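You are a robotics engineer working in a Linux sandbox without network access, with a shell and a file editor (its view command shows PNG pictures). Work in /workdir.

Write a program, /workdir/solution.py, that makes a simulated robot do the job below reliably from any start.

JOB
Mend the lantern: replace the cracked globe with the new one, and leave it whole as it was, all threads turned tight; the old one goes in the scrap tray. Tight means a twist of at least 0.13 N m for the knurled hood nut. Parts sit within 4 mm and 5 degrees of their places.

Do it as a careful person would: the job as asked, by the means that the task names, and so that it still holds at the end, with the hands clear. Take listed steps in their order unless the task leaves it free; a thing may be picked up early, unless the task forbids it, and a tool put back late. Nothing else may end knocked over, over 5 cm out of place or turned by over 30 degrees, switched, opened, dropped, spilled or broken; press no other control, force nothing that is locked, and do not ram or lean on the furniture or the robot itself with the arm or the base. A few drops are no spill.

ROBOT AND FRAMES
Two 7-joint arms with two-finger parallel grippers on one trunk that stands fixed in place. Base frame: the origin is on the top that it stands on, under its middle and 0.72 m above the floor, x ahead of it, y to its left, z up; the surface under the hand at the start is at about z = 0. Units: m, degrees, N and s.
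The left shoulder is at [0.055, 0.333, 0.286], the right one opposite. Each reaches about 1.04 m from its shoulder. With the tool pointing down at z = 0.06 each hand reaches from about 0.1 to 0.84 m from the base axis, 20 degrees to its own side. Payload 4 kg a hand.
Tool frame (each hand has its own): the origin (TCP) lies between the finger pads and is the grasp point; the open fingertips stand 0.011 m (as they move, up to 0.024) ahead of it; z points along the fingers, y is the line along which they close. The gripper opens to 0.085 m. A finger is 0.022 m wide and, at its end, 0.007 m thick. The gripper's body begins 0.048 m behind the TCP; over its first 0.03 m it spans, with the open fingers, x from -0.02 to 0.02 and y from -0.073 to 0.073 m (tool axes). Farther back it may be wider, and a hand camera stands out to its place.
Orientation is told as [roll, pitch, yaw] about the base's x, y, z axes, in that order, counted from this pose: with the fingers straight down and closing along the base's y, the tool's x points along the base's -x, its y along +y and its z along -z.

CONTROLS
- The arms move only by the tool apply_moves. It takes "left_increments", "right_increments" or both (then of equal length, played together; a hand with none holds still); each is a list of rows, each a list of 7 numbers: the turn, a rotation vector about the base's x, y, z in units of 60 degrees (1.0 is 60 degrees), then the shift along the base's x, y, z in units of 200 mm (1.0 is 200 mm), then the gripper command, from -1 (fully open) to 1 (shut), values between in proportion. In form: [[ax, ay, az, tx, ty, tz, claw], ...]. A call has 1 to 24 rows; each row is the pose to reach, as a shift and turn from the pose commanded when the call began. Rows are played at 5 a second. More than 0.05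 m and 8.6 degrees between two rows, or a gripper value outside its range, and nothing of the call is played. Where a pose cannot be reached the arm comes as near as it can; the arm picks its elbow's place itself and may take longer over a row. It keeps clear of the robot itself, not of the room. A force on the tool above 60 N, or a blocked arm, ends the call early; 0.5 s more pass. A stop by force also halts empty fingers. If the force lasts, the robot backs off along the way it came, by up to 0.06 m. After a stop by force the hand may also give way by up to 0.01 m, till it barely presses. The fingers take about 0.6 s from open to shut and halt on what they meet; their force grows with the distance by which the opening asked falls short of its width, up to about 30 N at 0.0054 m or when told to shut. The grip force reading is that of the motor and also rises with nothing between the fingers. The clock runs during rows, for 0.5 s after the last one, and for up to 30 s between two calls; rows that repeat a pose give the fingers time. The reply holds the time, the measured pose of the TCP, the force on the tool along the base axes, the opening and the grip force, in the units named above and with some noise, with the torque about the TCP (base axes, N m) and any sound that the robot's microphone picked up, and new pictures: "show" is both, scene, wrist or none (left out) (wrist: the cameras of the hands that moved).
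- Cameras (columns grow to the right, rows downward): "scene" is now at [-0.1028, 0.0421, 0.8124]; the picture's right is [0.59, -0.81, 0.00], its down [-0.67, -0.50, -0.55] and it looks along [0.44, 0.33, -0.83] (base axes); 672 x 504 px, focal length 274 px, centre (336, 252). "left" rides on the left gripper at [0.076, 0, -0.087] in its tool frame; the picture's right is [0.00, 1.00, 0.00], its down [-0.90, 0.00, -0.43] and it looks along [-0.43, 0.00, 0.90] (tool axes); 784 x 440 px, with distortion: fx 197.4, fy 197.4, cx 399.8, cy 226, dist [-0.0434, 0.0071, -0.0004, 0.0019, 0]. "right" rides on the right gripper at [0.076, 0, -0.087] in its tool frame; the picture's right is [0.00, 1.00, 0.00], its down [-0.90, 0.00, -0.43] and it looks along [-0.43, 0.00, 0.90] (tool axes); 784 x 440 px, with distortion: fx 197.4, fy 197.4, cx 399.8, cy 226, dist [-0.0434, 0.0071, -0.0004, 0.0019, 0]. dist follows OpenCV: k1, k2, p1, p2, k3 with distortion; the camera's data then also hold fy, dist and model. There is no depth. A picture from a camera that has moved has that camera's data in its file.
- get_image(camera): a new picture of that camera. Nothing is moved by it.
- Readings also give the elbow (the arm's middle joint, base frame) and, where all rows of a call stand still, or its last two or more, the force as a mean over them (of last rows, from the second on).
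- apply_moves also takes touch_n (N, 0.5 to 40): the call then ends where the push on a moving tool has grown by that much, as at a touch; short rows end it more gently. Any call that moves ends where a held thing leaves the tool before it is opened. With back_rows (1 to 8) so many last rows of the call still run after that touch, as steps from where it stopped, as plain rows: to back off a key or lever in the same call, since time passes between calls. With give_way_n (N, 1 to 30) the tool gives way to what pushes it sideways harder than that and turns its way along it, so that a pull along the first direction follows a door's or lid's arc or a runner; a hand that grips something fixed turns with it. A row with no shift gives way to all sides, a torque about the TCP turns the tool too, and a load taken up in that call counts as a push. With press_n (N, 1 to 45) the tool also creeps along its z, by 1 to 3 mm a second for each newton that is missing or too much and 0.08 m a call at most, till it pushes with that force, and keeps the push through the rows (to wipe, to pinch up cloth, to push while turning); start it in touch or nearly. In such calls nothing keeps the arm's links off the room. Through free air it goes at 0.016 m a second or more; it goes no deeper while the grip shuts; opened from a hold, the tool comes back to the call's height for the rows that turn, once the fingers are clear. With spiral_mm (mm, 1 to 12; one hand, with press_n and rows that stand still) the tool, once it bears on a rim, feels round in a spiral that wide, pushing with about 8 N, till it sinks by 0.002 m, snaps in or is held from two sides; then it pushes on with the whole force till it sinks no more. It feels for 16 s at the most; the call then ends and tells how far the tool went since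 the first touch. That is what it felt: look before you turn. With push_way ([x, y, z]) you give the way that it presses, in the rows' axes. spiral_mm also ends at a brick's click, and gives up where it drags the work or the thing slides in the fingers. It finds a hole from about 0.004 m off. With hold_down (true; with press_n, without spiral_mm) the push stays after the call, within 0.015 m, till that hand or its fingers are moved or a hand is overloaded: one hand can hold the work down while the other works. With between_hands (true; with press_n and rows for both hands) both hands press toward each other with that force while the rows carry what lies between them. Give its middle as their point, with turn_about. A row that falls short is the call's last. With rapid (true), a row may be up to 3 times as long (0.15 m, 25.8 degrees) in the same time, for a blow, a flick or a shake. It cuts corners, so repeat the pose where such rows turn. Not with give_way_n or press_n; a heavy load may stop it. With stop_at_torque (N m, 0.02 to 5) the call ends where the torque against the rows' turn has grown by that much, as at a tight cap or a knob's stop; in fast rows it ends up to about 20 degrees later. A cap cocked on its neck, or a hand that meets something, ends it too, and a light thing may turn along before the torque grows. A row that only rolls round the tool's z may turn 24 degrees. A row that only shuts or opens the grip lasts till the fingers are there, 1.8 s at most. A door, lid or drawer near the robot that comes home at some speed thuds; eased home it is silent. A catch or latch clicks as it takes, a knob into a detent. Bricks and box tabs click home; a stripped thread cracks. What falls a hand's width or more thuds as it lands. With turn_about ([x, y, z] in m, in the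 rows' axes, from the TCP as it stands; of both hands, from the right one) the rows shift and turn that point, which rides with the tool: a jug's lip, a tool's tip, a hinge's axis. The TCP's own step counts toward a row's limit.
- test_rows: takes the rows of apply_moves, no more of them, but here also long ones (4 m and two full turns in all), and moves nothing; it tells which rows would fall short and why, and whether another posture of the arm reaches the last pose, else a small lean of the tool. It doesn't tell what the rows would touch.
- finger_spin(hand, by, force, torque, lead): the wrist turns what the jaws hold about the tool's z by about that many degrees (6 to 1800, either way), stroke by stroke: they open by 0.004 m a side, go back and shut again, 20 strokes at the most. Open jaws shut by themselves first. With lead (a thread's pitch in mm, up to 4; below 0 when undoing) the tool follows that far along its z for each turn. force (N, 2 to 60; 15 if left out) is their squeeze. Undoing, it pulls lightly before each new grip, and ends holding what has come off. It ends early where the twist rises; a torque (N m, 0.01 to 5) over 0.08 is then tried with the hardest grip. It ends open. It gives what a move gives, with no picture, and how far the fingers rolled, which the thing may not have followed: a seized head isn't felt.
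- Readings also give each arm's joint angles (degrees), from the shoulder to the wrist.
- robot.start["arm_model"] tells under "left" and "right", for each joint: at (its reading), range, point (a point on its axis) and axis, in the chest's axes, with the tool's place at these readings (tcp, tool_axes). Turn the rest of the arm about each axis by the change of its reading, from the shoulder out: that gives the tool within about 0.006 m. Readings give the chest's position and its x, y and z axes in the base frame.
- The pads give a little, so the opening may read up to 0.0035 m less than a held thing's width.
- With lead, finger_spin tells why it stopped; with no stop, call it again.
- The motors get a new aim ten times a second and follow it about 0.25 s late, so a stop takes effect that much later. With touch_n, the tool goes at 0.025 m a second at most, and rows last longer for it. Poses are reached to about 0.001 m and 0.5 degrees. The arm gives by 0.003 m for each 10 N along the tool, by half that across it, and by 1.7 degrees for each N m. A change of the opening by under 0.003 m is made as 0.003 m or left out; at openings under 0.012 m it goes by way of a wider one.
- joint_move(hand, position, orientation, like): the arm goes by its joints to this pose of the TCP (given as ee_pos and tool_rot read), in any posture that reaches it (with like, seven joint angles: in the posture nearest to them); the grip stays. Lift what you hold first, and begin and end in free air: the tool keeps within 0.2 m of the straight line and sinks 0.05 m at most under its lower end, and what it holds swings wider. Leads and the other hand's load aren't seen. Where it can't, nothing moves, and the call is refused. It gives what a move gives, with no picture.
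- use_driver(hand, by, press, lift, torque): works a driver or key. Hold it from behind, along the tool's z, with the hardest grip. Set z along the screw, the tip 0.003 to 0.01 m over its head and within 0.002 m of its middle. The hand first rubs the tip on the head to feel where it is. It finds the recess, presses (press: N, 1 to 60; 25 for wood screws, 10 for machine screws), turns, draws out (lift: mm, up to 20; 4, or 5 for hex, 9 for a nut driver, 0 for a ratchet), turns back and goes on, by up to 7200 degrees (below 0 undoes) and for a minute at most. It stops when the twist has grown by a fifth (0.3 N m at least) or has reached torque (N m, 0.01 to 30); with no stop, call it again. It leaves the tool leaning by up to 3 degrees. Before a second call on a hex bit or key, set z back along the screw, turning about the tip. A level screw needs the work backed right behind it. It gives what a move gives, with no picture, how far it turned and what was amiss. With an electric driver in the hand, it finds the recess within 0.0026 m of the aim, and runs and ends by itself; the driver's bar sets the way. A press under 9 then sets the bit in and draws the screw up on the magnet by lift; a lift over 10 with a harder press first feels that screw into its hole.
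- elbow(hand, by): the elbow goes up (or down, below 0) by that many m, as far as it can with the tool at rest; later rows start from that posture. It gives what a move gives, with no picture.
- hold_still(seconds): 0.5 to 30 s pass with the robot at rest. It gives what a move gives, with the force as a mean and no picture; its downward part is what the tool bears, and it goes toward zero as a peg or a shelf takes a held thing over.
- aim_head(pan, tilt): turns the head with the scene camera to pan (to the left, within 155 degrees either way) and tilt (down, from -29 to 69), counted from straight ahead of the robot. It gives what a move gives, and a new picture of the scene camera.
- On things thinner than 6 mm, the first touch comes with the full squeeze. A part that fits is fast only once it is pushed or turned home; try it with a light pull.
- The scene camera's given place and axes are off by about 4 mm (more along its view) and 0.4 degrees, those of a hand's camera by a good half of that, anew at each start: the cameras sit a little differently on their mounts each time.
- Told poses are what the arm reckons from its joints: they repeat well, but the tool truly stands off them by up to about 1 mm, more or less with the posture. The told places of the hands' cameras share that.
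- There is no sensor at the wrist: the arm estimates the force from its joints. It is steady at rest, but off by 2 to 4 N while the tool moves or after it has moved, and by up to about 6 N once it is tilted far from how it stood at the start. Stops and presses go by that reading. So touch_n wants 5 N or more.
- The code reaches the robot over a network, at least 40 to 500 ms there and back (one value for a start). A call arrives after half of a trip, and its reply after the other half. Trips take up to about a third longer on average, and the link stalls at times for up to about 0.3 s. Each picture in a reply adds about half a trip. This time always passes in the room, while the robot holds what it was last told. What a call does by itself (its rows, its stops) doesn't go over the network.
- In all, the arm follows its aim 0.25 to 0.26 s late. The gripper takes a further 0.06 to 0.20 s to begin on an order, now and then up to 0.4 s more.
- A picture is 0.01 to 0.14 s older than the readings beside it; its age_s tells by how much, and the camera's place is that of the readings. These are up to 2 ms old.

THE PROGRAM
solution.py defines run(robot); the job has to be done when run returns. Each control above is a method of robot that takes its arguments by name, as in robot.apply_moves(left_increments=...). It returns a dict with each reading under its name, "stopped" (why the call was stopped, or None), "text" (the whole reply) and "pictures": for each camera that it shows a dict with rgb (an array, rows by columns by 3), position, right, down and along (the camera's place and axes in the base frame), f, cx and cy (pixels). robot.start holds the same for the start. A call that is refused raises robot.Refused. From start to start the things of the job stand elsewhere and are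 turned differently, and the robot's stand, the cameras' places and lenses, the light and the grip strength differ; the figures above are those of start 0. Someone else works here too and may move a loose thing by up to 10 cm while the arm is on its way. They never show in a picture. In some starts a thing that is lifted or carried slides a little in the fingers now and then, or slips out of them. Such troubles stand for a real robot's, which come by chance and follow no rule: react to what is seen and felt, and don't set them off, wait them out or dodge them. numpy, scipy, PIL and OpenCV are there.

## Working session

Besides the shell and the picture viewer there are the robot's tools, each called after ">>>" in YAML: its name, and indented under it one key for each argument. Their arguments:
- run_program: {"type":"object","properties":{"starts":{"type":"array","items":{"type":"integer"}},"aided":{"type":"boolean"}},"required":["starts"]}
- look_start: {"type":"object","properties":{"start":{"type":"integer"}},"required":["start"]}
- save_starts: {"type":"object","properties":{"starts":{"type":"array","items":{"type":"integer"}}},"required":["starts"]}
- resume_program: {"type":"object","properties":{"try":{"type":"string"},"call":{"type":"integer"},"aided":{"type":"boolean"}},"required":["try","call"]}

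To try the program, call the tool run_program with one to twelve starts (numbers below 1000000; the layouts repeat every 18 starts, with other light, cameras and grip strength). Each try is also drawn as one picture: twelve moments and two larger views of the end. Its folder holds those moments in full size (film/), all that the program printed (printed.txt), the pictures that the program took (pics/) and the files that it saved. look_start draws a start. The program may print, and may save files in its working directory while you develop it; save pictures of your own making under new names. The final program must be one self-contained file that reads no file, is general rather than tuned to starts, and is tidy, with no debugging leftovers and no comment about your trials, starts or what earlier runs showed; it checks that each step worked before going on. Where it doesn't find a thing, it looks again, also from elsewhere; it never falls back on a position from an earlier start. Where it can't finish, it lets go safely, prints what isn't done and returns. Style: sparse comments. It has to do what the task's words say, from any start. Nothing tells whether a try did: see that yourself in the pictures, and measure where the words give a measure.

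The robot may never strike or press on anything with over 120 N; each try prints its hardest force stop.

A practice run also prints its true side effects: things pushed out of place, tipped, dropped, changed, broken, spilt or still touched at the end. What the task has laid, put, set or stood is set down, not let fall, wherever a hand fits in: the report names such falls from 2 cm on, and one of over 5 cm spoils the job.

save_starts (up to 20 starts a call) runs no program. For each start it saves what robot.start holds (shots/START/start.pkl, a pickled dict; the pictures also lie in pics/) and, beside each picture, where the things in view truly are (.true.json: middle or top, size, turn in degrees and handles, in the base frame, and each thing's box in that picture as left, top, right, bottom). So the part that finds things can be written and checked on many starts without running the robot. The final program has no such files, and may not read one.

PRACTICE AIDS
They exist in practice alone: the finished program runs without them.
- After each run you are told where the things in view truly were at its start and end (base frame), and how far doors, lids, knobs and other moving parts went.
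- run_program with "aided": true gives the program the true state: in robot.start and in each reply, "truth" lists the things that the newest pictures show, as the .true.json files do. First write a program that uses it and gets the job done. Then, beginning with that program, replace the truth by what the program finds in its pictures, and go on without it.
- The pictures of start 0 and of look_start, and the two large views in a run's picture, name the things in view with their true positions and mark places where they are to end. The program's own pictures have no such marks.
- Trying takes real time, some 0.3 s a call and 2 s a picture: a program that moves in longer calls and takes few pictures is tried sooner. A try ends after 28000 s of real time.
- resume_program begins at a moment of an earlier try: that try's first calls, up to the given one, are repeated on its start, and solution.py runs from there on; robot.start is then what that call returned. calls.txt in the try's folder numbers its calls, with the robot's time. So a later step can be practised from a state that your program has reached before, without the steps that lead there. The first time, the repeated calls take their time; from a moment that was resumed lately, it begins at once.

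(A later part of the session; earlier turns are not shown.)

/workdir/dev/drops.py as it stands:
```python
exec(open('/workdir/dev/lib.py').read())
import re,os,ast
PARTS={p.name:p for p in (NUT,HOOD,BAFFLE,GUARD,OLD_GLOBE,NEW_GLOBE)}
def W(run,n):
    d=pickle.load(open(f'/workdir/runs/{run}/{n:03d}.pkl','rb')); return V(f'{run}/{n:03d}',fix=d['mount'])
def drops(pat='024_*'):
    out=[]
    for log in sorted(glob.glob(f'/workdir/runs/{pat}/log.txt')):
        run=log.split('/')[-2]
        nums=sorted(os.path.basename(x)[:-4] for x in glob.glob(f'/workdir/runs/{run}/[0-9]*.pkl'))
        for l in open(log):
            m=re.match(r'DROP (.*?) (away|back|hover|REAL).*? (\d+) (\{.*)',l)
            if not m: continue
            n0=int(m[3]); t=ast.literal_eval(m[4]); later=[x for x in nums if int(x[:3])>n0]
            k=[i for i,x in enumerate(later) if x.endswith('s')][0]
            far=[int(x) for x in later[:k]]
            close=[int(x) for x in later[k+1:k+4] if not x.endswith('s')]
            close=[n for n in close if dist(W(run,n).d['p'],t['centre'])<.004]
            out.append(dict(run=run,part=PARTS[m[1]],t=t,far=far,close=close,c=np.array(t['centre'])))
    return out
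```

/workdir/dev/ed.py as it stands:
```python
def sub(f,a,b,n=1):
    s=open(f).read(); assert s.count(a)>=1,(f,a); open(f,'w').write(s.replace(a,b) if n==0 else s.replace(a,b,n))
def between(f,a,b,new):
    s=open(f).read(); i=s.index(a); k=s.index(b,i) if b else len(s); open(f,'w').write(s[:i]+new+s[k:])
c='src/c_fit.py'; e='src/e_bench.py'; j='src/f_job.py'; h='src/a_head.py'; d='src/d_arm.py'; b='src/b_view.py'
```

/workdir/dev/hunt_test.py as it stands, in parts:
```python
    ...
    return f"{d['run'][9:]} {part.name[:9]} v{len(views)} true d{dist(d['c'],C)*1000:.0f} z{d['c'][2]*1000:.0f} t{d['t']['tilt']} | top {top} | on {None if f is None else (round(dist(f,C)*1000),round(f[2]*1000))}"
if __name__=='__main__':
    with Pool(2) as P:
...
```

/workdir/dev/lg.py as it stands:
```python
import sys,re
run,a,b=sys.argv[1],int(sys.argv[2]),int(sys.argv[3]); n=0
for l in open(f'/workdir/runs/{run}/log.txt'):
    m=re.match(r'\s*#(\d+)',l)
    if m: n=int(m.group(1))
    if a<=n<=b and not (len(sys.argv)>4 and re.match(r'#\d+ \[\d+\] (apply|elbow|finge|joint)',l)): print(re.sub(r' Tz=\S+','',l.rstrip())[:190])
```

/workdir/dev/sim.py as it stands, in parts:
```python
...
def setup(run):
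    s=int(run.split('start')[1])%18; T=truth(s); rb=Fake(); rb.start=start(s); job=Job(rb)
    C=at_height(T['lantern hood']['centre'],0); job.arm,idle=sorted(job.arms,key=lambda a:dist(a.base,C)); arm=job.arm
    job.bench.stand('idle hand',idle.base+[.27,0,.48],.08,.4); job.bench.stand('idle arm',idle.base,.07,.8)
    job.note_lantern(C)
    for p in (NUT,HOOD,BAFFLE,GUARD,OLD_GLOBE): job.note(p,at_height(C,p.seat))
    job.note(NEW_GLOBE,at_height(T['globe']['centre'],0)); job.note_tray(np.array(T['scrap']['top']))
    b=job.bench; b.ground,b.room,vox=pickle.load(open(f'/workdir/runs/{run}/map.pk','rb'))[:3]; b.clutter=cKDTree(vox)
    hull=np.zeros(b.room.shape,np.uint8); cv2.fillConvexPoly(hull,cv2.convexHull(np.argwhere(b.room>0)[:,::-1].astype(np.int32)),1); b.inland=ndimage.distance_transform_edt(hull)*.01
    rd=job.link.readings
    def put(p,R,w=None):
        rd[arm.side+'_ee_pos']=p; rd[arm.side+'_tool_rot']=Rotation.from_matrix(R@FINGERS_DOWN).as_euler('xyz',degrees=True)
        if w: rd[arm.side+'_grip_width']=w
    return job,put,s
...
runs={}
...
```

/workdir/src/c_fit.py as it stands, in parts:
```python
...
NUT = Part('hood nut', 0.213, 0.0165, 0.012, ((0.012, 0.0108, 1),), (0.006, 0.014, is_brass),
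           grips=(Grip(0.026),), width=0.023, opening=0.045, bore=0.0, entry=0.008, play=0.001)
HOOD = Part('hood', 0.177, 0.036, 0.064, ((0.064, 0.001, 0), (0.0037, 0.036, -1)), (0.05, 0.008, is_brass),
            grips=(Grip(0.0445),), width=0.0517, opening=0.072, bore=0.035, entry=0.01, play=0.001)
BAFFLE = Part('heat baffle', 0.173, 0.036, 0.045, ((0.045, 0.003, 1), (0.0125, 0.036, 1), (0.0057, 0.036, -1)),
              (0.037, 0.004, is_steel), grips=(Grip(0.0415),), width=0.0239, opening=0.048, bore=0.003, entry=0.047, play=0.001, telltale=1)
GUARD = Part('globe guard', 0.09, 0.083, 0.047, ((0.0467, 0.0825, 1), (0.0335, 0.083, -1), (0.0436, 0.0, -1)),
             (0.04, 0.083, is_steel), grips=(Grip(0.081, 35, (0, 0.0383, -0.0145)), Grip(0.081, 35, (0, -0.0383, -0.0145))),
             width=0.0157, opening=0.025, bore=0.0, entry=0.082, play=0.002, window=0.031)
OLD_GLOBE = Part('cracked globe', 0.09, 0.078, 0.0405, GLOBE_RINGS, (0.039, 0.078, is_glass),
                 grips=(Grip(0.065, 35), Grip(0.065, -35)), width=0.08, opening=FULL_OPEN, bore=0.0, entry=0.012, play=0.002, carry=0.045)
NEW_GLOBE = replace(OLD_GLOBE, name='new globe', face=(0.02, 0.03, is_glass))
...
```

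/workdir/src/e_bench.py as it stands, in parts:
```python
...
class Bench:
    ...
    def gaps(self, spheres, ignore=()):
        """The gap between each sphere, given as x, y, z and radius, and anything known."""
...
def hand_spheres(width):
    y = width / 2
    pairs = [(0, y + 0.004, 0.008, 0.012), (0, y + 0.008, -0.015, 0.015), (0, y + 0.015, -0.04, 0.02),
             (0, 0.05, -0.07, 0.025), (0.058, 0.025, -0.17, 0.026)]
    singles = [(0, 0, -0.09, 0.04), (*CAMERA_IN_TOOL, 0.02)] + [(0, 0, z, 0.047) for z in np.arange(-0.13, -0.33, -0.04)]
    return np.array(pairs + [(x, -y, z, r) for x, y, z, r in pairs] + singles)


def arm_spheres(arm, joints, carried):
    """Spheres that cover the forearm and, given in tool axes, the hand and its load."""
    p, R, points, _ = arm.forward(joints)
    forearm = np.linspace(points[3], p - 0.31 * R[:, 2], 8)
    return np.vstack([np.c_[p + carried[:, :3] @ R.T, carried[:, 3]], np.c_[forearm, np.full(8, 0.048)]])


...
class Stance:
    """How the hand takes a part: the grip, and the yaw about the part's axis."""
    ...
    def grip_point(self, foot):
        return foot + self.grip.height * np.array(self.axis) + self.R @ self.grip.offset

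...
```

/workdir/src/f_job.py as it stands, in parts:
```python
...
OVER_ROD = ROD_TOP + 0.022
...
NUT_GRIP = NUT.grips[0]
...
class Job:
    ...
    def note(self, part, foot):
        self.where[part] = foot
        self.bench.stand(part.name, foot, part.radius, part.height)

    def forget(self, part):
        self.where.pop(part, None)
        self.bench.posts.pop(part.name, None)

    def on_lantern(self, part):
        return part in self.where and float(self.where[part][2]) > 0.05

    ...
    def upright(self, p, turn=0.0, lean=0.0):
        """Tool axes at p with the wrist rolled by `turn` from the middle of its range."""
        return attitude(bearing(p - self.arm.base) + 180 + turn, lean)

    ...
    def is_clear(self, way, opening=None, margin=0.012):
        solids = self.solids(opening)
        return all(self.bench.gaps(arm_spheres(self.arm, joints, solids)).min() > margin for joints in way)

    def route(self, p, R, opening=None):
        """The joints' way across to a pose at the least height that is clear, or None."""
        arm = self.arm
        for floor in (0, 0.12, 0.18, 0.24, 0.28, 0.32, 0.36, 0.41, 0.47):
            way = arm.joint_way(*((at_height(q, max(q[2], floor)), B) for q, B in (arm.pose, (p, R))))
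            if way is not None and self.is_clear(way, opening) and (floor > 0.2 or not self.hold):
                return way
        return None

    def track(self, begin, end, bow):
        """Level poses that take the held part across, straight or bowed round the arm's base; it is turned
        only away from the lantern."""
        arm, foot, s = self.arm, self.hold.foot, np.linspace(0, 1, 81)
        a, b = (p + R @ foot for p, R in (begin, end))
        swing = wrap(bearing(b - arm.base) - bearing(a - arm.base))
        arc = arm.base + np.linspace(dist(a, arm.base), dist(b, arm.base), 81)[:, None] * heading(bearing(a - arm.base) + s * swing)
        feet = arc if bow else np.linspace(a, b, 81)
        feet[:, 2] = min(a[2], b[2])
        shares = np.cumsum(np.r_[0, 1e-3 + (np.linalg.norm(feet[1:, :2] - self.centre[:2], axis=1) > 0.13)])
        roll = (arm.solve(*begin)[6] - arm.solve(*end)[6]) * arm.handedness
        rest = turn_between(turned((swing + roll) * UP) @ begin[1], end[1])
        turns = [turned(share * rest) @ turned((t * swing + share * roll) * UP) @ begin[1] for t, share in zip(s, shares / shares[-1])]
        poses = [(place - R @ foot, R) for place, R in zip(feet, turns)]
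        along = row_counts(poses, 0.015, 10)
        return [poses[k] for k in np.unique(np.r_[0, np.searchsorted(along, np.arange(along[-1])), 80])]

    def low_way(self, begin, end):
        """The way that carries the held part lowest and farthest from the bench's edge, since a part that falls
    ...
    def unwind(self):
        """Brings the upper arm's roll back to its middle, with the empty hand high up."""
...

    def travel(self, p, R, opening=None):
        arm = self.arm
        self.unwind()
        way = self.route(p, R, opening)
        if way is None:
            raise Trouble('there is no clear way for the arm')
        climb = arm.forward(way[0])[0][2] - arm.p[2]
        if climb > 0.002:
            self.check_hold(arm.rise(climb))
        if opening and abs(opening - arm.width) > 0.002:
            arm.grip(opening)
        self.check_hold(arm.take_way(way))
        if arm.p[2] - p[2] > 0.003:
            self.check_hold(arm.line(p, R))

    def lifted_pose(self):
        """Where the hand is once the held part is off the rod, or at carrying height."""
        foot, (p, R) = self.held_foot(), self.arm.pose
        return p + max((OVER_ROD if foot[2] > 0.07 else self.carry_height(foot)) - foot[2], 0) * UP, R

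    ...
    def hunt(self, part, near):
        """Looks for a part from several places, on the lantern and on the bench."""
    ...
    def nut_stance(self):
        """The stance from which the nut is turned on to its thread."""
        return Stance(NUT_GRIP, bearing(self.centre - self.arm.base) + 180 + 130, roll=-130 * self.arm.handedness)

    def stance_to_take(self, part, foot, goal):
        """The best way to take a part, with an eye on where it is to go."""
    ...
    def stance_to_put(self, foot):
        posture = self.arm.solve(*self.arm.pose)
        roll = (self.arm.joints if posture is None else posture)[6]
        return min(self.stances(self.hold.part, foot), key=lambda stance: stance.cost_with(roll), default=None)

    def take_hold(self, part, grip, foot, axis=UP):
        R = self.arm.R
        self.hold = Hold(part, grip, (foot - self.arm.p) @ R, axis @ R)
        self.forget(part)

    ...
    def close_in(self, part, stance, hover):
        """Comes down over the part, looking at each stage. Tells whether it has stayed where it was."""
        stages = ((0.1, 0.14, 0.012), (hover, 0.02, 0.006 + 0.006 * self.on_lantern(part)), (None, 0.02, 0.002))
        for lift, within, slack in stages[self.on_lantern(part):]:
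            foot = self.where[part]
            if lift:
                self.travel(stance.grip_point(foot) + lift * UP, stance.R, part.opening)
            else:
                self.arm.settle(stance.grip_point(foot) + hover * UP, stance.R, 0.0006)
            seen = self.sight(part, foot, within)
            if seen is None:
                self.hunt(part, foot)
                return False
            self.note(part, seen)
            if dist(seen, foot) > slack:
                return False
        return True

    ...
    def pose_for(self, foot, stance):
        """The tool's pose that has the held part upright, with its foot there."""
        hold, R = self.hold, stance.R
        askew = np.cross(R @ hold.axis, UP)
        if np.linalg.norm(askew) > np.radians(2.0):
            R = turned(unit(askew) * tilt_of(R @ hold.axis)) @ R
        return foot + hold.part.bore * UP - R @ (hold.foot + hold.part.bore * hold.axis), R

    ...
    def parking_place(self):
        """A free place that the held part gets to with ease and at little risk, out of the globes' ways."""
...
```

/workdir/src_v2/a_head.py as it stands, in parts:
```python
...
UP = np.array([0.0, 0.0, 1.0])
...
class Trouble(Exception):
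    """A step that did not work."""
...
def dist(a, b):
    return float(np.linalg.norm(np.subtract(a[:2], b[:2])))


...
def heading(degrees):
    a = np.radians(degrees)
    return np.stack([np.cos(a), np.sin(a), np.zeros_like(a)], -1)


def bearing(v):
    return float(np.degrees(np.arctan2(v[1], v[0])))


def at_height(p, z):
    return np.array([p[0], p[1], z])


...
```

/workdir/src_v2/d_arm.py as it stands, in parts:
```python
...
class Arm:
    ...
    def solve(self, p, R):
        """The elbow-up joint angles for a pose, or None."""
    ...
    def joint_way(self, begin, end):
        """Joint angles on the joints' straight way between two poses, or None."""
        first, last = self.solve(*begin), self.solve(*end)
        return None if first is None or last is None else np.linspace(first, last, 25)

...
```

>>> run_program:
  starts: [65,66,67,68,69,70,71,73,74,75,76,77]
  aided: true

```text
start 65: the program ran to its end; ended at 770 s after 382 calls; force stops 0; side effects: none; picture: runs/026_start65/film.png
truly, at the start (base frame, m): globe middle [0.125, 0.147, 0.039], turned 74.0 degrees; globe guard middle [0.255, 0.283, 0.132], turned -135.0 degrees; lantern hood middle [0.255, 0.283, 0.195], turned -135.0 degrees; knurled hood nut middle [0.255, 0.283, 0.221], turned -135.0 degrees; cracked globe middle [0.255, 0.283, 0.129], turned -135.0 degrees; scrap top [0.453, 0.509, 0.004], turned -135.0 degrees; lantern leaflet middle [0.341, -0.003, 0.133], turned -120.0 degrees; storm lantern middle [0.256, 0.285, 0.11], turned -135.0 degrees
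truly, at the end (base frame, m): globe middle [0.255, 0.283, 0.129], turned 140.0 degrees; globe guard middle [0.254, 0.283, 0.132], turned -138.0 degrees; lantern hood middle [0.254, 0.283, 0.195], turned -135.0 degrees; knurled hood nut middle [0.255, 0.283, 0.221], turned 80.0 degrees; cracked globe middle [0.452, 0.508, 0.043], turned -107.0 degrees; scrap top [0.453, 0.509, 0.004], turned -135.0 degrees; storm lantern middle [0.256, 0.285, 0.11], turned -136.0 degrees; lantern leaflet middle [0.341, -0.003, 0.133], turned -120.0 degrees
#381 [768] tighten() -> True
The lantern is mended.

start 66: the program ran to its end; ended at 748 s after 367 calls; force stops 0; side effects: none; picture: runs/026_start66/film.png
truly, at the start (base frame, m): globe middle [0.514, 0.32, 0.039], turned -109.0 degrees; globe guard middle [0.311, 0.141, 0.132], turned 45.0 degrees; lantern hood middle [0.311, 0.141, 0.195], turned 45.0 degrees; knurled hood nut middle [0.311, 0.141, 0.221], turned 45.0 degrees; cracked globe middle [0.311, 0.141, 0.129], turned 45.0 degrees; scrap top [0.113, -0.085, 0.004], turned 45.0 degrees; storm lantern middle [0.309, 0.14, 0.11], turned 45.0 degrees; lantern leaflet middle [0.284, 0.541, 0.133], turned 36.0 degrees
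truly, at the end (base frame, m): globe middle [0.312, 0.141, 0.129], turned -166.0 degrees; globe guard middle [0.313, 0.141, 0.132], turned 43.0 degrees; lantern hood middle [0.312, 0.142, 0.195], turned 44.0 degrees; knurled hood nut middle [0.312, 0.141, 0.221], turned 57.0 degrees; cracked globe middle [0.114, -0.085, 0.043], turned -20.0 degrees; scrap top [0.113, -0.085, 0.004], turned 45.0 degrees; storm lantern middle [0.31, 0.14, 0.11], turned 45.0 degrees
#366 [746] tighten() -> True
The lantern is mended.

start 67: the program ran to its end; ended at 844 s after 388 calls; force stops 0; side effects: none; picture: runs/026_start67/film.png
truly, at the start (base frame, m): globe middle [0.478, 0.337, 0.039], turned 114.0 degrees; globe guard middle [0.382, 0.212, 0.132], turned 45.0 degrees; lantern hood middle [0.382, 0.212, 0.195], turned 45.0 degrees; knurled hood nut middle [0.382, 0.212, 0.221], turned 45.0 degrees; cracked globe middle [0.382, 0.212, 0.129], turned 45.0 degrees; scrap top [0.184, -0.014, 0.004], turned 45.0 degrees; storm lantern middle [0.38, 0.21, 0.11], turned 45.0 degrees
truly, at the end (base frame, m): globe middle [0.382, 0.212, 0.129], turned 87.0 degrees; globe guard middle [0.381, 0.211, 0.132], turned 47.0 degrees; lantern hood middle [0.381, 0.212, 0.195], turned 45.0 degrees; knurled hood nut middle [0.382, 0.212, 0.221], turned -86.0 degrees; cracked globe middle [0.183, -0.014, 0.043], turned -36.0 degrees; scrap top [0.184, -0.014, 0.004], turned 45.0 degrees; storm lantern middle [0.38, 0.211, 0.11], turned 45.0 degrees
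#204 [439] hunt(new globe,[478.5,335.7,0.0]) -> None at [560.0,307.6,0.0]
#204 [439] close_in(new globe,St(101,35,0),0.0400) -> False
#387 [841] tighten() -> True
The lantern is mended.

start 68: the program ran to its end; ended at 851 s after 377 calls; force stops 0; side effects: none; picture: runs/026_start68/film.png
truly, at the start (base frame, m): globe middle [0.123, 0.169, 0.039], turned -58.0 degrees; globe guard middle [0.255, 0.283, 0.132], turned -135.0 degrees; lantern hood middle [0.255, 0.283, 0.195], turned -135.0 degrees; knurled hood nut middle [0.255, 0.283, 0.221], turned -135.0 degrees; cracked globe middle [0.255, 0.283, 0.129], turned -135.0 degrees; scrap top [0.453, 0.509, 0.004], turned -135.0 degrees; lantern leaflet middle [0.364, -0.035, 0.133], turned -126.0 degrees; scrap tray middle [0.453, 0.509, 0.015], turned -135.0 degrees; storm lantern middle [0.256, 0.285, 0.11], turned -135.0 degrees
truly, at the end (base frame, m): globe middle [0.255, 0.283, 0.129], turned -4.0 degrees; globe guard middle [0.255, 0.283, 0.132], turned -136.0 degrees; lantern hood middle [0.254, 0.282, 0.195], turned -131.0 degrees; knurled hood nut middle [0.254, 0.283, 0.221], turned 81.0 degrees; cracked globe middle [0.453, 0.51, 0.043], turned -107.0 degrees; scrap top [0.453, 0.509, 0.004], turned -135.0 degrees; storm lantern middle [0.256, 0.285, 0.11], turned -136.0 degrees; lantern leaflet middle [0.364, -0.035, 0.133], turned -126.0 degrees
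#376 [849] tighten() -> True
The lantern is mended.

start 69: the program ran to its end; ended at 850 s after 374 calls; force stops 0; side effects: none; picture: runs/026_start69/film.png
truly, at the start (base frame, m): globe middle [0.506, 0.204, 0.039], turned -22.0 degrees; globe guard middle [0.311, 0.141, 0.132], turned 45.0 degrees; lantern hood middle [0.311, 0.141, 0.195], turned 45.0 degrees; knurled hood nut middle [0.311, 0.141, 0.221], turned 45.0 degrees; cracked globe middle [0.311, 0.141, 0.129], turned 45.0 degrees; scrap top [0.113, -0.085, 0.004], turned 45.0 degrees; lantern leaflet middle [0.356, 0.571, 0.133], turned 51.0 degrees; storm lantern middle [0.309, 0.14, 0.11], turned 45.0 degrees
truly, at the end (base frame, m): globe middle [0.311, 0.14, 0.129], turned -56.0 degrees; globe guard middle [0.31, 0.141, 0.132], turned 41.0 degrees; lantern hood middle [0.311, 0.141, 0.195], turned 42.0 degrees; knurled hood nut middle [0.31, 0.141, 0.221], turned -88.0 degrees; cracked globe middle [0.115, -0.084, 0.043], turned -21.0 degrees; scrap top [0.113, -0.085, 0.004], turned 45.0 degrees; storm lantern middle [0.308, 0.139, 0.11], turned 43.0 degrees
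#373 [847] tighten() -> True
The lantern is mended.

start 70: the program ran to its end; ended at 860 s after 393 calls; force stops 0; side effects: none; picture: runs/026_start70/film.png
truly, at the start (base frame, m): globe middle [0.463, 0.192, 0.039], turned -117.0 degrees; globe guard middle [0.311, 0.142, 0.132], turned 45.0 degrees; lantern hood middle [0.311, 0.142, 0.195], turned 45.0 degrees; knurled hood nut middle [0.311, 0.142, 0.221], turned 45.0 degrees; cracked globe middle [0.311, 0.142, 0.129], turned 45.0 degrees; scrap top [0.113, -0.085, 0.004], turned 45.0 degrees; storm lantern middle [0.309, 0.14, 0.11], turned 45.0 degrees; lantern leaflet middle [0.313, 0.582, 0.133], turned 51.0 degrees
truly, at the end (base frame, m): globe middle [0.31, 0.141, 0.129], turned -104.0 degrees; globe guard middle [0.31, 0.141, 0.132], turned 43.0 degrees; lantern hood middle [0.31, 0.142, 0.195], turned 38.0 degrees; knurled hood nut middle [0.31, 0.142, 0.221], turned -87.0 degrees; cracked globe middle [0.113, -0.084, 0.043], turned -21.0 degrees; scrap top [0.113, -0.085, 0.004], turned 45.0 degrees; storm lantern middle [0.308, 0.14, 0.11], turned 45.0 degrees
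#130 [289] stopped in row 5 (left hand): the held thing left the tool
TROUBLE the heat baffle slipped out of the hand
#147 [314] hunt(heat baffle,[310.6,141.3,236.0]) -> None at [310.7,140.6,173.0]
#392 [858] tighten() -> True
The lantern is mended.

start 71: the program ran to its end; ended at 773 s after 369 calls; force stops 0; side effects: none; picture: runs/026_start71/film.png
truly, at the start (base frame, m): globe middle [0.028, 0.15, 0.039], turned -144.0 degrees; globe guard middle [0.255, 0.283, 0.132], turned -135.0 degrees; lantern hood middle [0.255, 0.283, 0.195], turned -135.0 degrees; knurled hood nut middle [0.255, 0.283, 0.221], turned -135.0 degrees; cracked globe middle [0.255, 0.283, 0.129], turned -135.0 degrees; scrap top [0.453, 0.509, 0.004], turned -135.0 degrees; lantern leaflet middle [0.3, 0.005, 0.133], turned -122.0 degrees
truly, at the end (base frame, m): globe middle [0.255, 0.282, 0.129], turned -118.0 degrees; globe guard middle [0.256, 0.281, 0.132], turned -135.0 degrees; lantern hood middle [0.254, 0.282, 0.195], turned -136.0 degrees; knurled hood nut middle [0.255, 0.282, 0.221], turned 82.0 degrees; cracked globe middle [0.452, 0.509, 0.043], turned -107.0 degrees; scrap top [0.453, 0.509, 0.004], turned -135.0 degrees; storm lantern middle [0.256, 0.284, 0.11], turned -135.0 degrees; lantern leaflet middle [0.3, 0.005, 0.133], turned -122.0 degrees
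#368 [771] tighten() -> True
The lantern is mended.

start 73: the program ran to its end; ended at 962 s after 399 calls; force stops 0; side effects: none; picture: runs/026_start73/film.png
truly, at the start (base frame, m): globe middle [0.493, 0.244, 0.039], turned 142.0 degrees; globe guard middle [0.311, 0.142, 0.132], turned 45.0 degrees; lantern hood middle [0.311, 0.142, 0.195], turned 45.0 degrees; knurled hood nut middle [0.311, 0.142, 0.221], turned 45.0 degrees; cracked globe middle [0.311, 0.142, 0.129], turned 45.0 degrees; scrap top [0.113, -0.085, 0.004], turned 45.0 degrees; storm lantern middle [0.309, 0.14, 0.11], turned 45.0 degrees
truly, at the end (base frame, m): globe middle [0.312, 0.14, 0.129], turned 96.0 degrees; globe guard middle [0.313, 0.139, 0.132], turned 44.0 degrees; lantern hood middle [0.312, 0.14, 0.195], turned 41.0 degrees; knurled hood nut middle [0.312, 0.141, 0.221], turned 48.0 degrees; cracked globe middle [0.112, -0.083, 0.043], turned -19.0 degrees; scrap top [0.113, -0.085, 0.004], turned 45.0 degrees; storm lantern middle [0.31, 0.139, 0.11], turned 45.0 degrees
#279 [593] stopped in row 1 (left hand): the held thing left the tool
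TROUBLE the hood slipped out of the hand
#297 [626] hunt(hood,[590.9,520.0,22.4]) -> None at [590.6,517.5,0.0]
#398 [959] tighten() -> True
The lantern is mended.

start 74: the program ran to its end; ended at 846 s after 398 calls; force stops 0; side effects: none; picture: runs/026_start74/film.png
truly, at the start (base frame, m): globe middle [0.431, 0.263, 0.039], turned -17.0 degrees; globe guard middle [0.311, 0.141, 0.132], turned 45.0 degrees; lantern hood middle [0.311, 0.141, 0.195], turned 45.0 degrees; knurled hood nut middle [0.311, 0.141, 0.221], turned 45.0 degrees; cracked globe middle [0.311, 0.141, 0.129], turned 45.0 degrees; scrap top [0.113, -0.085, 0.004], turned 45.0 degrees; lantern leaflet middle [0.363, 0.551, 0.133], turned 39.0 degrees; storm lantern middle [0.309, 0.14, 0.11], turned 45.0 degrees
truly, at the end (base frame, m): globe middle [0.311, 0.141, 0.129], turned -14.0 degrees; globe guard middle [0.31, 0.141, 0.132], turned 43.0 degrees; lantern hood middle [0.31, 0.141, 0.195], turned 39.0 degrees; knurled hood nut middle [0.31, 0.141, 0.221], turned -129.0 degrees; cracked globe middle [0.112, -0.086, 0.043], turned -21.0 degrees; scrap top [0.113, -0.085, 0.004], turned 45.0 degrees; storm lantern middle [0.308, 0.139, 0.11], turned 45.0 degrees
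#325 [601] hunt(hood nut,[490.7,359.9,0.0]) -> None at [569.8,403.7,0.0]
#325 [601] close_in(hood nut,St(304,0.0,0),0.0300) -> False
#397 [844] tighten() -> True
The lantern is mended.

start 75: the program ran to its end; ended at 767 s after 378 calls; force stops 0; side effects: none; picture: runs/026_start75/film.png
truly, at the start (base frame, m): globe middle [0.153, 0.168, 0.039], turned 96.0 degrees; globe guard middle [0.255, 0.283, 0.132], turned -135.0 degrees; lantern hood middle [0.255, 0.283, 0.195], turned -135.0 degrees; knurled hood nut middle [0.255, 0.283, 0.221], turned -135.0 degrees; cracked globe middle [0.255, 0.283, 0.129], turned -135.0 degrees; scrap top [0.453, 0.509, 0.004], turned -135.0 degrees; lantern leaflet middle [0.396, -0.018, 0.133], turned -126.0 degrees; storm lantern middle [0.256, 0.285, 0.11], turned -135.0 degrees; scrap tray middle [0.453, 0.509, 0.015], turned -135.0 degrees
truly, at the end (base frame, m): globe middle [0.255, 0.282, 0.129], turned 153.0 degrees; globe guard middle [0.255, 0.281, 0.132], turned -138.0 degrees; lantern hood middle [0.255, 0.282, 0.195], turned -136.0 degrees; knurled hood nut middle [0.255, 0.283, 0.221], turned 81.0 degrees; cracked globe middle [0.45, 0.508, 0.043], turned -107.0 degrees; scrap top [0.453, 0.509, 0.004], turned -135.0 degrees; storm lantern middle [0.256, 0.284, 0.11], turned -135.0 degrees; lantern leaflet middle [0.396, -0.018, 0.133], turned -126.0 degrees
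#377 [765] tighten() -> True
The lantern is mended.

start 76: the program ran to its end; ended at 832 s after 403 calls; force stops 0; side effects: none; picture: runs/026_start76/film.png
truly, at the start (base frame, m): globe middle [0.581, 0.36, 0.039], turned 144.0 degrees; globe guard middle [0.382, 0.212, 0.132], turned 45.0 degrees; lantern hood middle [0.382, 0.212, 0.195], turned 45.0 degrees; knurled hood nut middle [0.382, 0.212, 0.221], turned 45.0 degrees; cracked globe middle [0.382, 0.212, 0.129], turned 45.0 degrees; scrap top [0.184, -0.014, 0.004], turned 45.0 degrees; storm lantern middle [0.38, 0.21, 0.11], turned 45.0 degrees; lantern leaflet middle [0.407, 0.552, 0.133], turned 39.0 degrees; scrap tray middle [0.184, -0.014, 0.015], turned 45.0 degrees
truly, at the end (base frame, m): globe middle [0.381, 0.212, 0.129], turned 120.0 degrees; globe guard middle [0.382, 0.21, 0.132], turned 46.0 degrees; lantern hood middle [0.381, 0.212, 0.195], turned -42.0 degrees; knurled hood nut middle [0.382, 0.212, 0.221], turned 30.0 degrees; cracked globe middle [0.183, -0.015, 0.043], turned -35.0 degrees; scrap top [0.184, -0.014, 0.004], turned 45.0 degrees; storm lantern middle [0.38, 0.21, 0.11], turned 45.0 degrees; lantern leaflet middle [0.407, 0.552, 0.133], turned 39.0 degrees
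#285 [540] hunt(hood,[40.2,-147.2,0.0]) -> None at [107.5,-183.1,0.0]
#285 [540] close_in(hood,St(118,0.0,0),0.0300) -> False
TROUBLE there is no clear way for the arm
#402 [830] tighten() -> True
The lantern is mended.

start 77: the program ran to its end; ended at 992 s after 400 calls; force stops 0; side effects: none; picture: runs/026_start77/film.png
truly, at the start (base frame, m): globe middle [0.181, 0.296, 0.039], turned -3.0 degrees; globe guard middle [0.12, 0.12, 0.132], turned 90.0 degrees; lantern hood middle [0.12, 0.12, 0.195], turned 90.0 degrees; knurled hood nut middle [0.12, 0.12, 0.221], turned 90.0 degrees; cracked globe middle [0.12, 0.12, 0.129], turned 90.0 degrees; scrap top [0.14, -0.18, 0.004], turned 90.0 degrees
truly, at the end (base frame, m): globe middle [0.12, 0.119, 0.129], turned -110.0 degrees; globe guard middle [0.122, 0.119, 0.132], turned 95.0 degrees; lantern hood middle [0.12, 0.12, 0.195], turned 90.0 degrees; knurled hood nut middle [0.12, 0.12, 0.221], turned -35.0 degrees; cracked globe middle [0.141, -0.179, 0.043], turned 115.0 degrees; scrap top [0.14, -0.18, 0.004], turned 90.0 degrees; storm lantern middle [0.12, 0.117, 0.11], turned 90.0 degrees; lantern leaflet middle [-0.123, 0.365, 0.133], turned 83.0 degrees
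#213 [493] hunt(new globe,[179.8,295.7,0.0]) -> None at [235.8,367.2,0.0]
#213 [493] close_in(new globe,St(184,-35,0),0.0400) -> False
#399 [990] tighten() -> True
The lantern is mended.
```

```bash
cd /workdir && rm -rf src_v3 && cp -r src src_v3; python dev/lg.py 026_start76 266 312 | grep -v ' T ' | cut -c1-150 | grep -v elbow | tail -42; grep parking_place runs/026_start76/log.txt
```

```text
#268 [515] apply l p=[381.7,211.4,254.3] r=[0.2,0.3,159.8] F=[-0.1,-1.6,-1.3] w=60.5 q=[30,8,11,108,-2,64,3]
#269 [518] apply l p=[381.3,210.8,262.4] r=[-0.2,-0.3,-109.9] F=[-1.2,-0.6,-2.1] w=60.5 q=[36,8,19,107,-3,66,-86]
#271 [522] apply l p=[381.3,211.2,261.3] r=[-0.1,0.3,159.3] F=[-1.4,-1.7,0.5] w=60.5 q=[28,7,9,108,-1,65,2]
#272 [522] measure_rod() -> None C [381.5,211.1,0.0]
#272 [522] stance_to_take(hood,[41.5,-148.3,0.0],[381.5,211.1,177.0]) -> St(118,0.0,0)
#273 [523] apply l p=[381.6,211.2,261.1] r=[-0.1,0.2,159.4] F=[-0.8,-1.6,0.5] w=72.3 q=[28,8,9,107,-1,65,2]
#274 [527] apply l p=[106.3,-133.2,160.6] r=[0.1,-0.1,122.3] F=[-1.7,-0.9,-1.3] w=72.3 q=[78,30,-10,95,6,55,-32]
#275 [528] apply l p=[41.1,-148.6,144.6] r=[-0.1,0.0,118.1] F=[0.3,-2.2,-0.2] w=72.3 q=[86,33,-9,94,6,54,-36]
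#276 [528] sight(hood,[41.5,-148.3,0.0],0.1400) -> [40.2,-147.2,0.0]
#277 [530] apply l p=[40.7,-147.4,74.4] r=[0.1,0.1,117.6] F=[-0.7,-1.5,-0.2] w=72.3 q=[87,39,-8,98,8,43,-36]
#278 [530] sight(hood,[40.2,-147.2,0.0],0.0200) -> None
#279 [531] apply l p=[41.1,-147.0,120.6] r=[0.1,0.1,117.6] F=[-0.5,-1.3,-0.5] w=72.3 q=[86,35,-9,96,7,50,-36]
#280 [533] apply l p=[40.1,-147.4,340.2] r=[0.2,10.1,87.8] F=[-0.1,-1.5,-0.8] w=72.3 q=[78,17,-20,82,6,72,-6]
#282 [534] apply l p=[39.9,-147.0,339.2] r=[-0.8,8.1,74.0] F=[-0.5,-1.5,-0.9] w=72.3 q=[76,18,-22,80,7,74,8]
#283 [538] apply l p=[40.4,-147.7,339.1] r=[0.0,10.2,-22.5] F=[-0.8,-1.3,-0.5] w=72.3 q=[64,32,-43,66,11,91,100]
#285 [540] follow_lantern((V,V)) -> None C [381.5,211.1,0.0]
#285 [540] hunt(hood,[40.2,-147.2,0.0]) -> None at [107.5,-183.1,0.0]
#285 [540] close_in(hood,St(118,0.0,0),0.0300) -> False
#285 [540] stance_to_take(hood,[107.5,-183.1,0.0],[381.5,211.1,177.0]) -> St(208,0.0,0)
TROUBLE there is no clear way for the arm
#286 [550] apply l p=[263.7,-38.8,385.3] r=[0.3,5.6,57.8] F=[-1.1,-1.1,0.0] w=72.3 q=[60,13,4,78,-6,88,66]
#287 [554] apply l p=[381.3,211.2,419.6] r=[0.0,10.1,159.9] F=[0.1,-1.2,-0.2] w=72.3 q=[42,-4,20,91,2,83,-2]
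#289 [556] apply l p=[343.3,-11.1,420.3] r=[-0.1,14.6,-170.5] F=[-0.3,-1.1,-2.4] w=72.3 q=[68,13,11,73,11,89,-66]
#291 [558] apply l p=[512.9,163.3,419.6] r=[0.1,25.0,159.6] F=[-0.3,-2.8,-1.0] w=72.3 q=[36,5,18,86,-3,64,3]
#293 [561] apply l p=[496.0,404.2,420.2] r=[-0.1,15.3,129.6] F=[0.2,-1.9,-0.9] w=72.3 q=[3,13,31,74,-22,91,76]
#295 [564] apply l p=[381.7,211.1,420.1] r=[-0.1,9.6,49.6] F=[0.1,-0.1,-0.5] w=72.3 q=[20,7,8,80,-10,98,118]
#297 [565] apply l p=[381.3,211.6,418.6] r=[4.2,7.2,71.6] F=[-0.6,-1.8,-0.4] w=72.3 q=[22,7,9,79,-8,99,95]
#298 [568] apply l p=[378.5,211.8,416.7] r=[-2.1,-4.1,170.5] F=[0.2,-1.7,-0.5] w=72.3 q=[32,7,12,80,0,98,-10]
#299 [572] apply l p=[381.7,211.4,419.8] r=[0.0,10.3,-90.2] F=[-0.2,-1.1,0.1] w=72.3 q=[47,7,22,80,7,98,-114]
#300 [572] follow_lantern((V,V,V)) -> None C [381.5,211.1,0.0]
#301 [582] apply l p=[381.8,211.4,419.7] r=[-0.1,10.3,-90.4] F=[0.0,-0.8,0.0] w=60.5 q=[47,7,22,80,7,98,-114]
#302 [584] apply l p=[381.1,211.3,262.1] r=[-0.1,-0.1,-110.2] F=[0.1,-1.6,-0.9] w=60.5 q=[38,8,21,107,-3,66,-86]
#304 [587] apply l p=[381.4,210.7,261.8] r=[0.0,0.0,159.5] F=[-1.0,-1.6,-0.6] w=60.5 q=[30,8,11,107,-2,65,2]
#305 [587] measure_rod() -> None C [381.8,211.0,0.0]
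#305 [587] stance_to_take(hood,[107.5,-183.1,0.0],[381.8,211.0,177.0]) -> St(208,0.0,0)
#306 [588] apply l p=[381.3,210.7,261.7] r=[0.0,0.0,159.6] F=[-1.2,-1.6,-0.3] w=72.3 q=[30,8,11,107,-2,65,2]
#307 [592] apply l p=[165.9,-157.9,161.9] r=[-0.1,0.1,-157.5] F=[0.3,-1.8,-1.0] w=72.3 q=[84,34,11,88,-7,59,-94]
#308 [593] apply l p=[107.6,-182.9,144.6] r=[0.1,-0.1,-152.3] F=[0.0,-1.6,0.5] w=72.3 q=[92,36,11,87,-8,58,-106]
#309 [593] sight(hood,[107.5,-183.1,0.0],0.1400) -> [107.7,-183.6,0.0]
#310 [594] apply l p=[108.8,-183.1,74.2] r=[0.0,-0.3,-152.4] F=[-1.3,-1.4,0.1] w=72.3 q=[90,42,10,91,-10,48,-104]
#311 [594] sight(hood,[107.7,-183.6,0.0],0.0200) -> [108.2,-183.8,0.0]
#312 [597] apply l p=[107.9,-183.9,75.0] r=[0.4,0.1,-151.9] F=[-0.5,-2.2,0.8] w=72.3 q=[91,42,11,91,-10,48,-105]
#91 [210] parking_place() -> [641.5,471.7,0.0]
#108 [248] parking_place() -> [41.5,-148.3,0.0]
#127 [283] parking_place() -> [381.5,31.7,0.0]
#144 [312] parking_place() -> [561.5,211.7,0.0]
```

View /workdir/runs/026_start76/film.png

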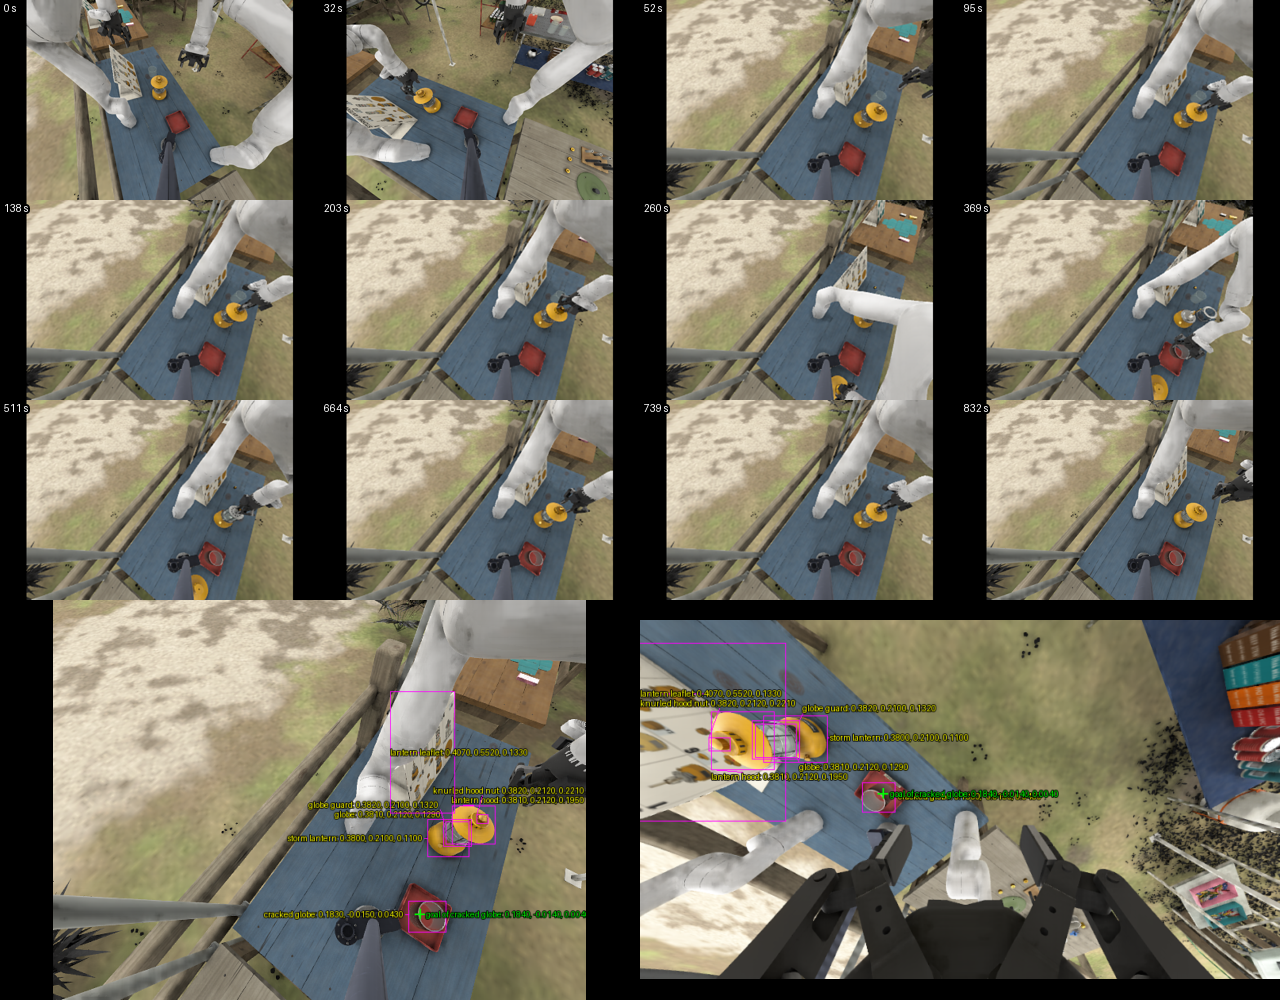

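```bash
cd /workdir && python - <<'E'
exec(open('/workdir/dev/ed.py').read())
between(j,"    def route(self, p, R, opening=None):","    def track(",'''    def route(self, p, R, opening=None, margin=0.012):
        """The joints' way across to a pose at the least height that is clear, or None."""
        arm = self.arm
        for floor in (0, 0.12, 0.18, 0.24, 0.28, 0.32, 0.36, 0.41, 0.47)[3 * bool(self.hold):]:
            way = arm.joint_way(*((at_height(q, max(q[2], floor)), B) for q, B in (arm.pose, (p, R))))
            if way is not None and self.is_clear(way, opening, margin):
                return way
        return None

''')
between(j,"    def travel(self, p, R, opening=None):","        climb = arm.forward",'''    def travel(self, p, R, opening=None):
        """Goes to a pose; where no way is clear, by way of the lantern, and then with less room to spare."""
        arm = self.arm
        self.unwind()
        way = self.route(p, R, opening)
        if way is None and dist(arm.p, self.centre) > 0.05 and dist(p, self.centre) > 0.05:
            self.travel(self.centre + 0.34 * UP, self.upright(self.centre) if not self.hold else R)
            way = self.route(p, R, opening)
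        if way is None:
            way = self.route(p, R, opening, margin=0.001)
        if way is None:
            raise Trouble('there is no clear way for the arm')
''')
sub(j,"""            if seen is None:
                self.hunt(part, foot)
                return False
            self.note(part, seen)
""","""            if seen is None:
                if within > 0.1 or self.on_lantern(part):
                    self.hunt(part, foot)
                return False
            self.note(part, seen)
""")
sub(j,"self.upright(self.centre) if not self.hold else R)","self.upright(self.centre))")
sub(j,"if way is None and dist(arm.p, self.centre) > 0.05 and dist(p, self.centre) > 0.05:","if way is None and not self.hold and min(dist(arm.p, self.centre), dist(p, self.centre)) > 0.05:")
E
cat > dev/mc.py <<'E'
exec(open('/workdir/dev/sim.py').read())
from multiprocessing import Pool
def mc(run):
    job,put,s=setup(run); arm=job.arm; C=job.centre; b=job.bench; out=[]
    def grab(part,goal=None):
        foot=job.where[part]; st=job.stance_to_take(part,foot,goal)
        if part is NUT and foot[2]>.1: st=Stance(NUT_GRIP,bearing(C-arm.base)+180+120)
        put(st.grip_point(foot),st.R,part.width); job.take_hold(part,st.grip,foot)
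    for part in (NUT,HOOD,BAFFLE,GUARD,OLD_GLOBE):
        grab(part,job.tray if part is OLD_GLOBE else None); foot=job.tray if part is OLD_GLOBE else job.parking_place(); job.hold=None; job.note(part,foot)
    for part in (NEW_GLOBE,GUARD,BAFFLE,HOOD,NUT):
        f0=job.where[part]; res=''
        for a in range(0,360,30):
            f=f0+.09*heading(a); job.forget(part); job.hold=None
            col,row=np.round((f-b.ground[0,0])[:2]/.01).astype(int).clip(0,len(b.ground)-1)
            if b.room[row,col]<part.radius+.005 or any(dist(f,q)<r+part.radius+.01 for n,(q,r,h) in b.posts.items() if n not in('mast','idle hand','idle arm')): continue
            job.note(part,f); put(C+.262*UP,job.upright(C),part.opening)
            st=job.stance_to_take(part,f,at_height(C,part.seat))
            if st is None: res+='S'; continue
            if job.route(st.grip_point(f)+.1*UP,st.R,margin=.001) is None: res+='R'; continue
            put(st.grip_point(f),st.R,part.width); job.take_hold(part,st.grip,f)
            s2=job.nut_stance() if part is NUT else job.stance_to_put(at_height(C,part.seat))
            if s2 is None: res+='P'; continue
            end=job.pose_for(C+OVER_ROD*UP,s2)
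            res+='.' if job.low_way(job.lifted_pose(),end)[1] is not None else 'h' if job.route(*end,margin=.001) is not None else 'C'
        job.hold=None; job.note(part,at_height(C,part.seat)); out.append(f'{part.name[:5]}[{res}]')
    return f'{s} '+' '.join(out)
for f in sorted(glob.glob('/workdir/runs/02[56]*/map.pk')):
    r=f.split('/')[-2]; runs[int(r.split('start')[1])%18]=r
if __name__=='__main__':
    with Pool(2) as P:
        for l in P.imap(mc,[runs[int(a)] for a in sys.argv[1:]] or [runs[s] for s in sorted(runs)]): print(l,flush=True)
E
OMP_NUM_THREADS=1 OPENBLAS_NUM_THREADS=1 timeout 575 python dev/mc.py
```

```text
0 new g[......] globe[..........] heat [SSS.....] hood[........] hood [.......S.]
1 new g[.........] globe[..] heat [.] hood[........] hood [....SS.....]
2 new g[.....] globe[.....] heat [..] hood[.......] hood [............]
3 new g[.......] globe[......] heat [SS.......] hood[......] hood [......S.SS.]
4 new g[........] globe[.....] heat [..] hood[SS.] hood [....SS......]
5 new g[.....] globe[.] heat [] hood[..SSSSS] hood [.......]
6 new g[.....] globe[....] heat [SSSS.] hood[SSSS...SS] hood [............]
7 new g[S.....C.] globe[........] heat [..] hood[SSS........S] hood [........]
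8 new g[...] globe[.....] heat [...h.SS..] hood[.......] hood [..SSS....]
9 new g[....] globe[....RSRRSSC.] heat [...SSS..] hood[.......] hood [..SSS....]
10 new g[.......] globe[..] heat [........] hood[......] hood [............]
11 new g[..h.......] globe[.........] heat [...] hood[.......] hood [........S...]
12 new g[.......] globe[.....] heat [...] hood[........] hood [...SSSSS....]
13 new g[.....] globe[..] heat [........] hood[........] hood [............]
14 new g[........] globe[......] heat [SS.......] hood[.......] hood [......S.SS..]
15 new g[......] globe[..] heat [........] hood[....] hood [........S...]
16 new g[......] globe[.........] heat [.........] hood[.....] hood [............]
17 new g[..hRRRS..] globe[....] heat [SSS...] hood[.........] hood [.....h.S...]
```

```bash
cd /workdir && python - <<'E'
s=open('dev/mc.py').read()
s=s.replace("if st is None: res+='S'; continue","if st is None: res+='S'+why(job,part,f); continue")
s=s.replace("def mc(run):",'''def why(job,part,f):
    arm=job.arm; best=(-1,'reach')
    for g in part.grips:
      for t in range(0,360,15):
        st=Stance(g,t); P=[arm.solve(st.grip_point(f)+l*UP,st.R) for l in (0,.06,.16)]
        if max(map(strain,P))<np.inf:
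            sp=np.vstack([arm_spheres(arm,q,hand_spheres(part.opening)) for q in P]); gap=job.bench.gaps(sp,(part.name,'tray')).min()
            if gap>best[0]:
                names=list(job.bench.posts); who=[n for n in names if n not in(part.name,'tray') and job.bench.gaps(sp,[m for m in names if m!=n]).min()<=gap+1e-9]
                best=gap,('clut' if len(who)>3 else who[0][:6])+f'{gap*1000:.0f}'
    return f'({dist(f,arm.base)*100:.0f},{best[1]})'
def mc(run):''')
open('dev/mc.py','w').write(s)
E
OMP_NUM_THREADS=1 OPENBLAS_NUM_THREADS=1 timeout 575 python dev/mc.py 0 1 3 4 5 6 7 8 9 12 17 | sed 's/\.//g'
```

```text
0 new g[] globe[] heat [S(70,reach)S(71,reach)S(70,reach)] hood[] hood [S(47,clut2)]
1 new g[] globe[] heat [] hood[] hood [S(38,clut-10)S(32,clut3)]
3 new g[] globe[] heat [S(71,reach)S(71,reach)] hood[] hood [S(31,hood-1)S(37,clut-8)S(46,clut-13)]
4 new g[] globe[] heat [] hood[S(49,mast-41)S(53,mast-26)] hood [S(58,clut-4)S(54,clut-4)]
5 new g[] globe[] heat [] hood[S(23,reach)S(19,reach)S(16,reach)S(17,reach)S(21,reach)] hood []
6 new g[] globe[] heat [S(49,mast-27)S(53,mast-13)S(56,idle a-5)S(56,idle a-4)] hood[S(76,reach)S(76,reach)S(74,reach)S(71,reach)S(70,reach)S(74,reach)] hood []
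7 new g[S(25,clut-6)C] globe[] heat [] hood[S(74,reach)S(74,reach)S(71,reach)S(72,reach)] hood []
8 new g[] globe[] heat [hS(50,mast-9)S(45,mast-24)] hood[] hood [S(23,reach)S(23,reach)S(25,reach)]
9 new g[] globe[RS(61,mast-4)RRS(49,mast-1)S(46,mast7)C] heat [S(55,idle a1)S(52,mast-8)S(47,mast-21)] hood[] hood [S(23,reach)S(23,reach)S(25,reach)]
12 new g[] globe[] heat [] hood[] hood [S(35,clut2)S(30,clut-11)S(26,clut-5)S(24,reach)S(26,reach)]
17 new g[hRRRS(25,mast-12)] globe[] heat [S(70,reach)S(71,reach)S(69,reach)] hood[] hood [hS(39,clut-3)]
```

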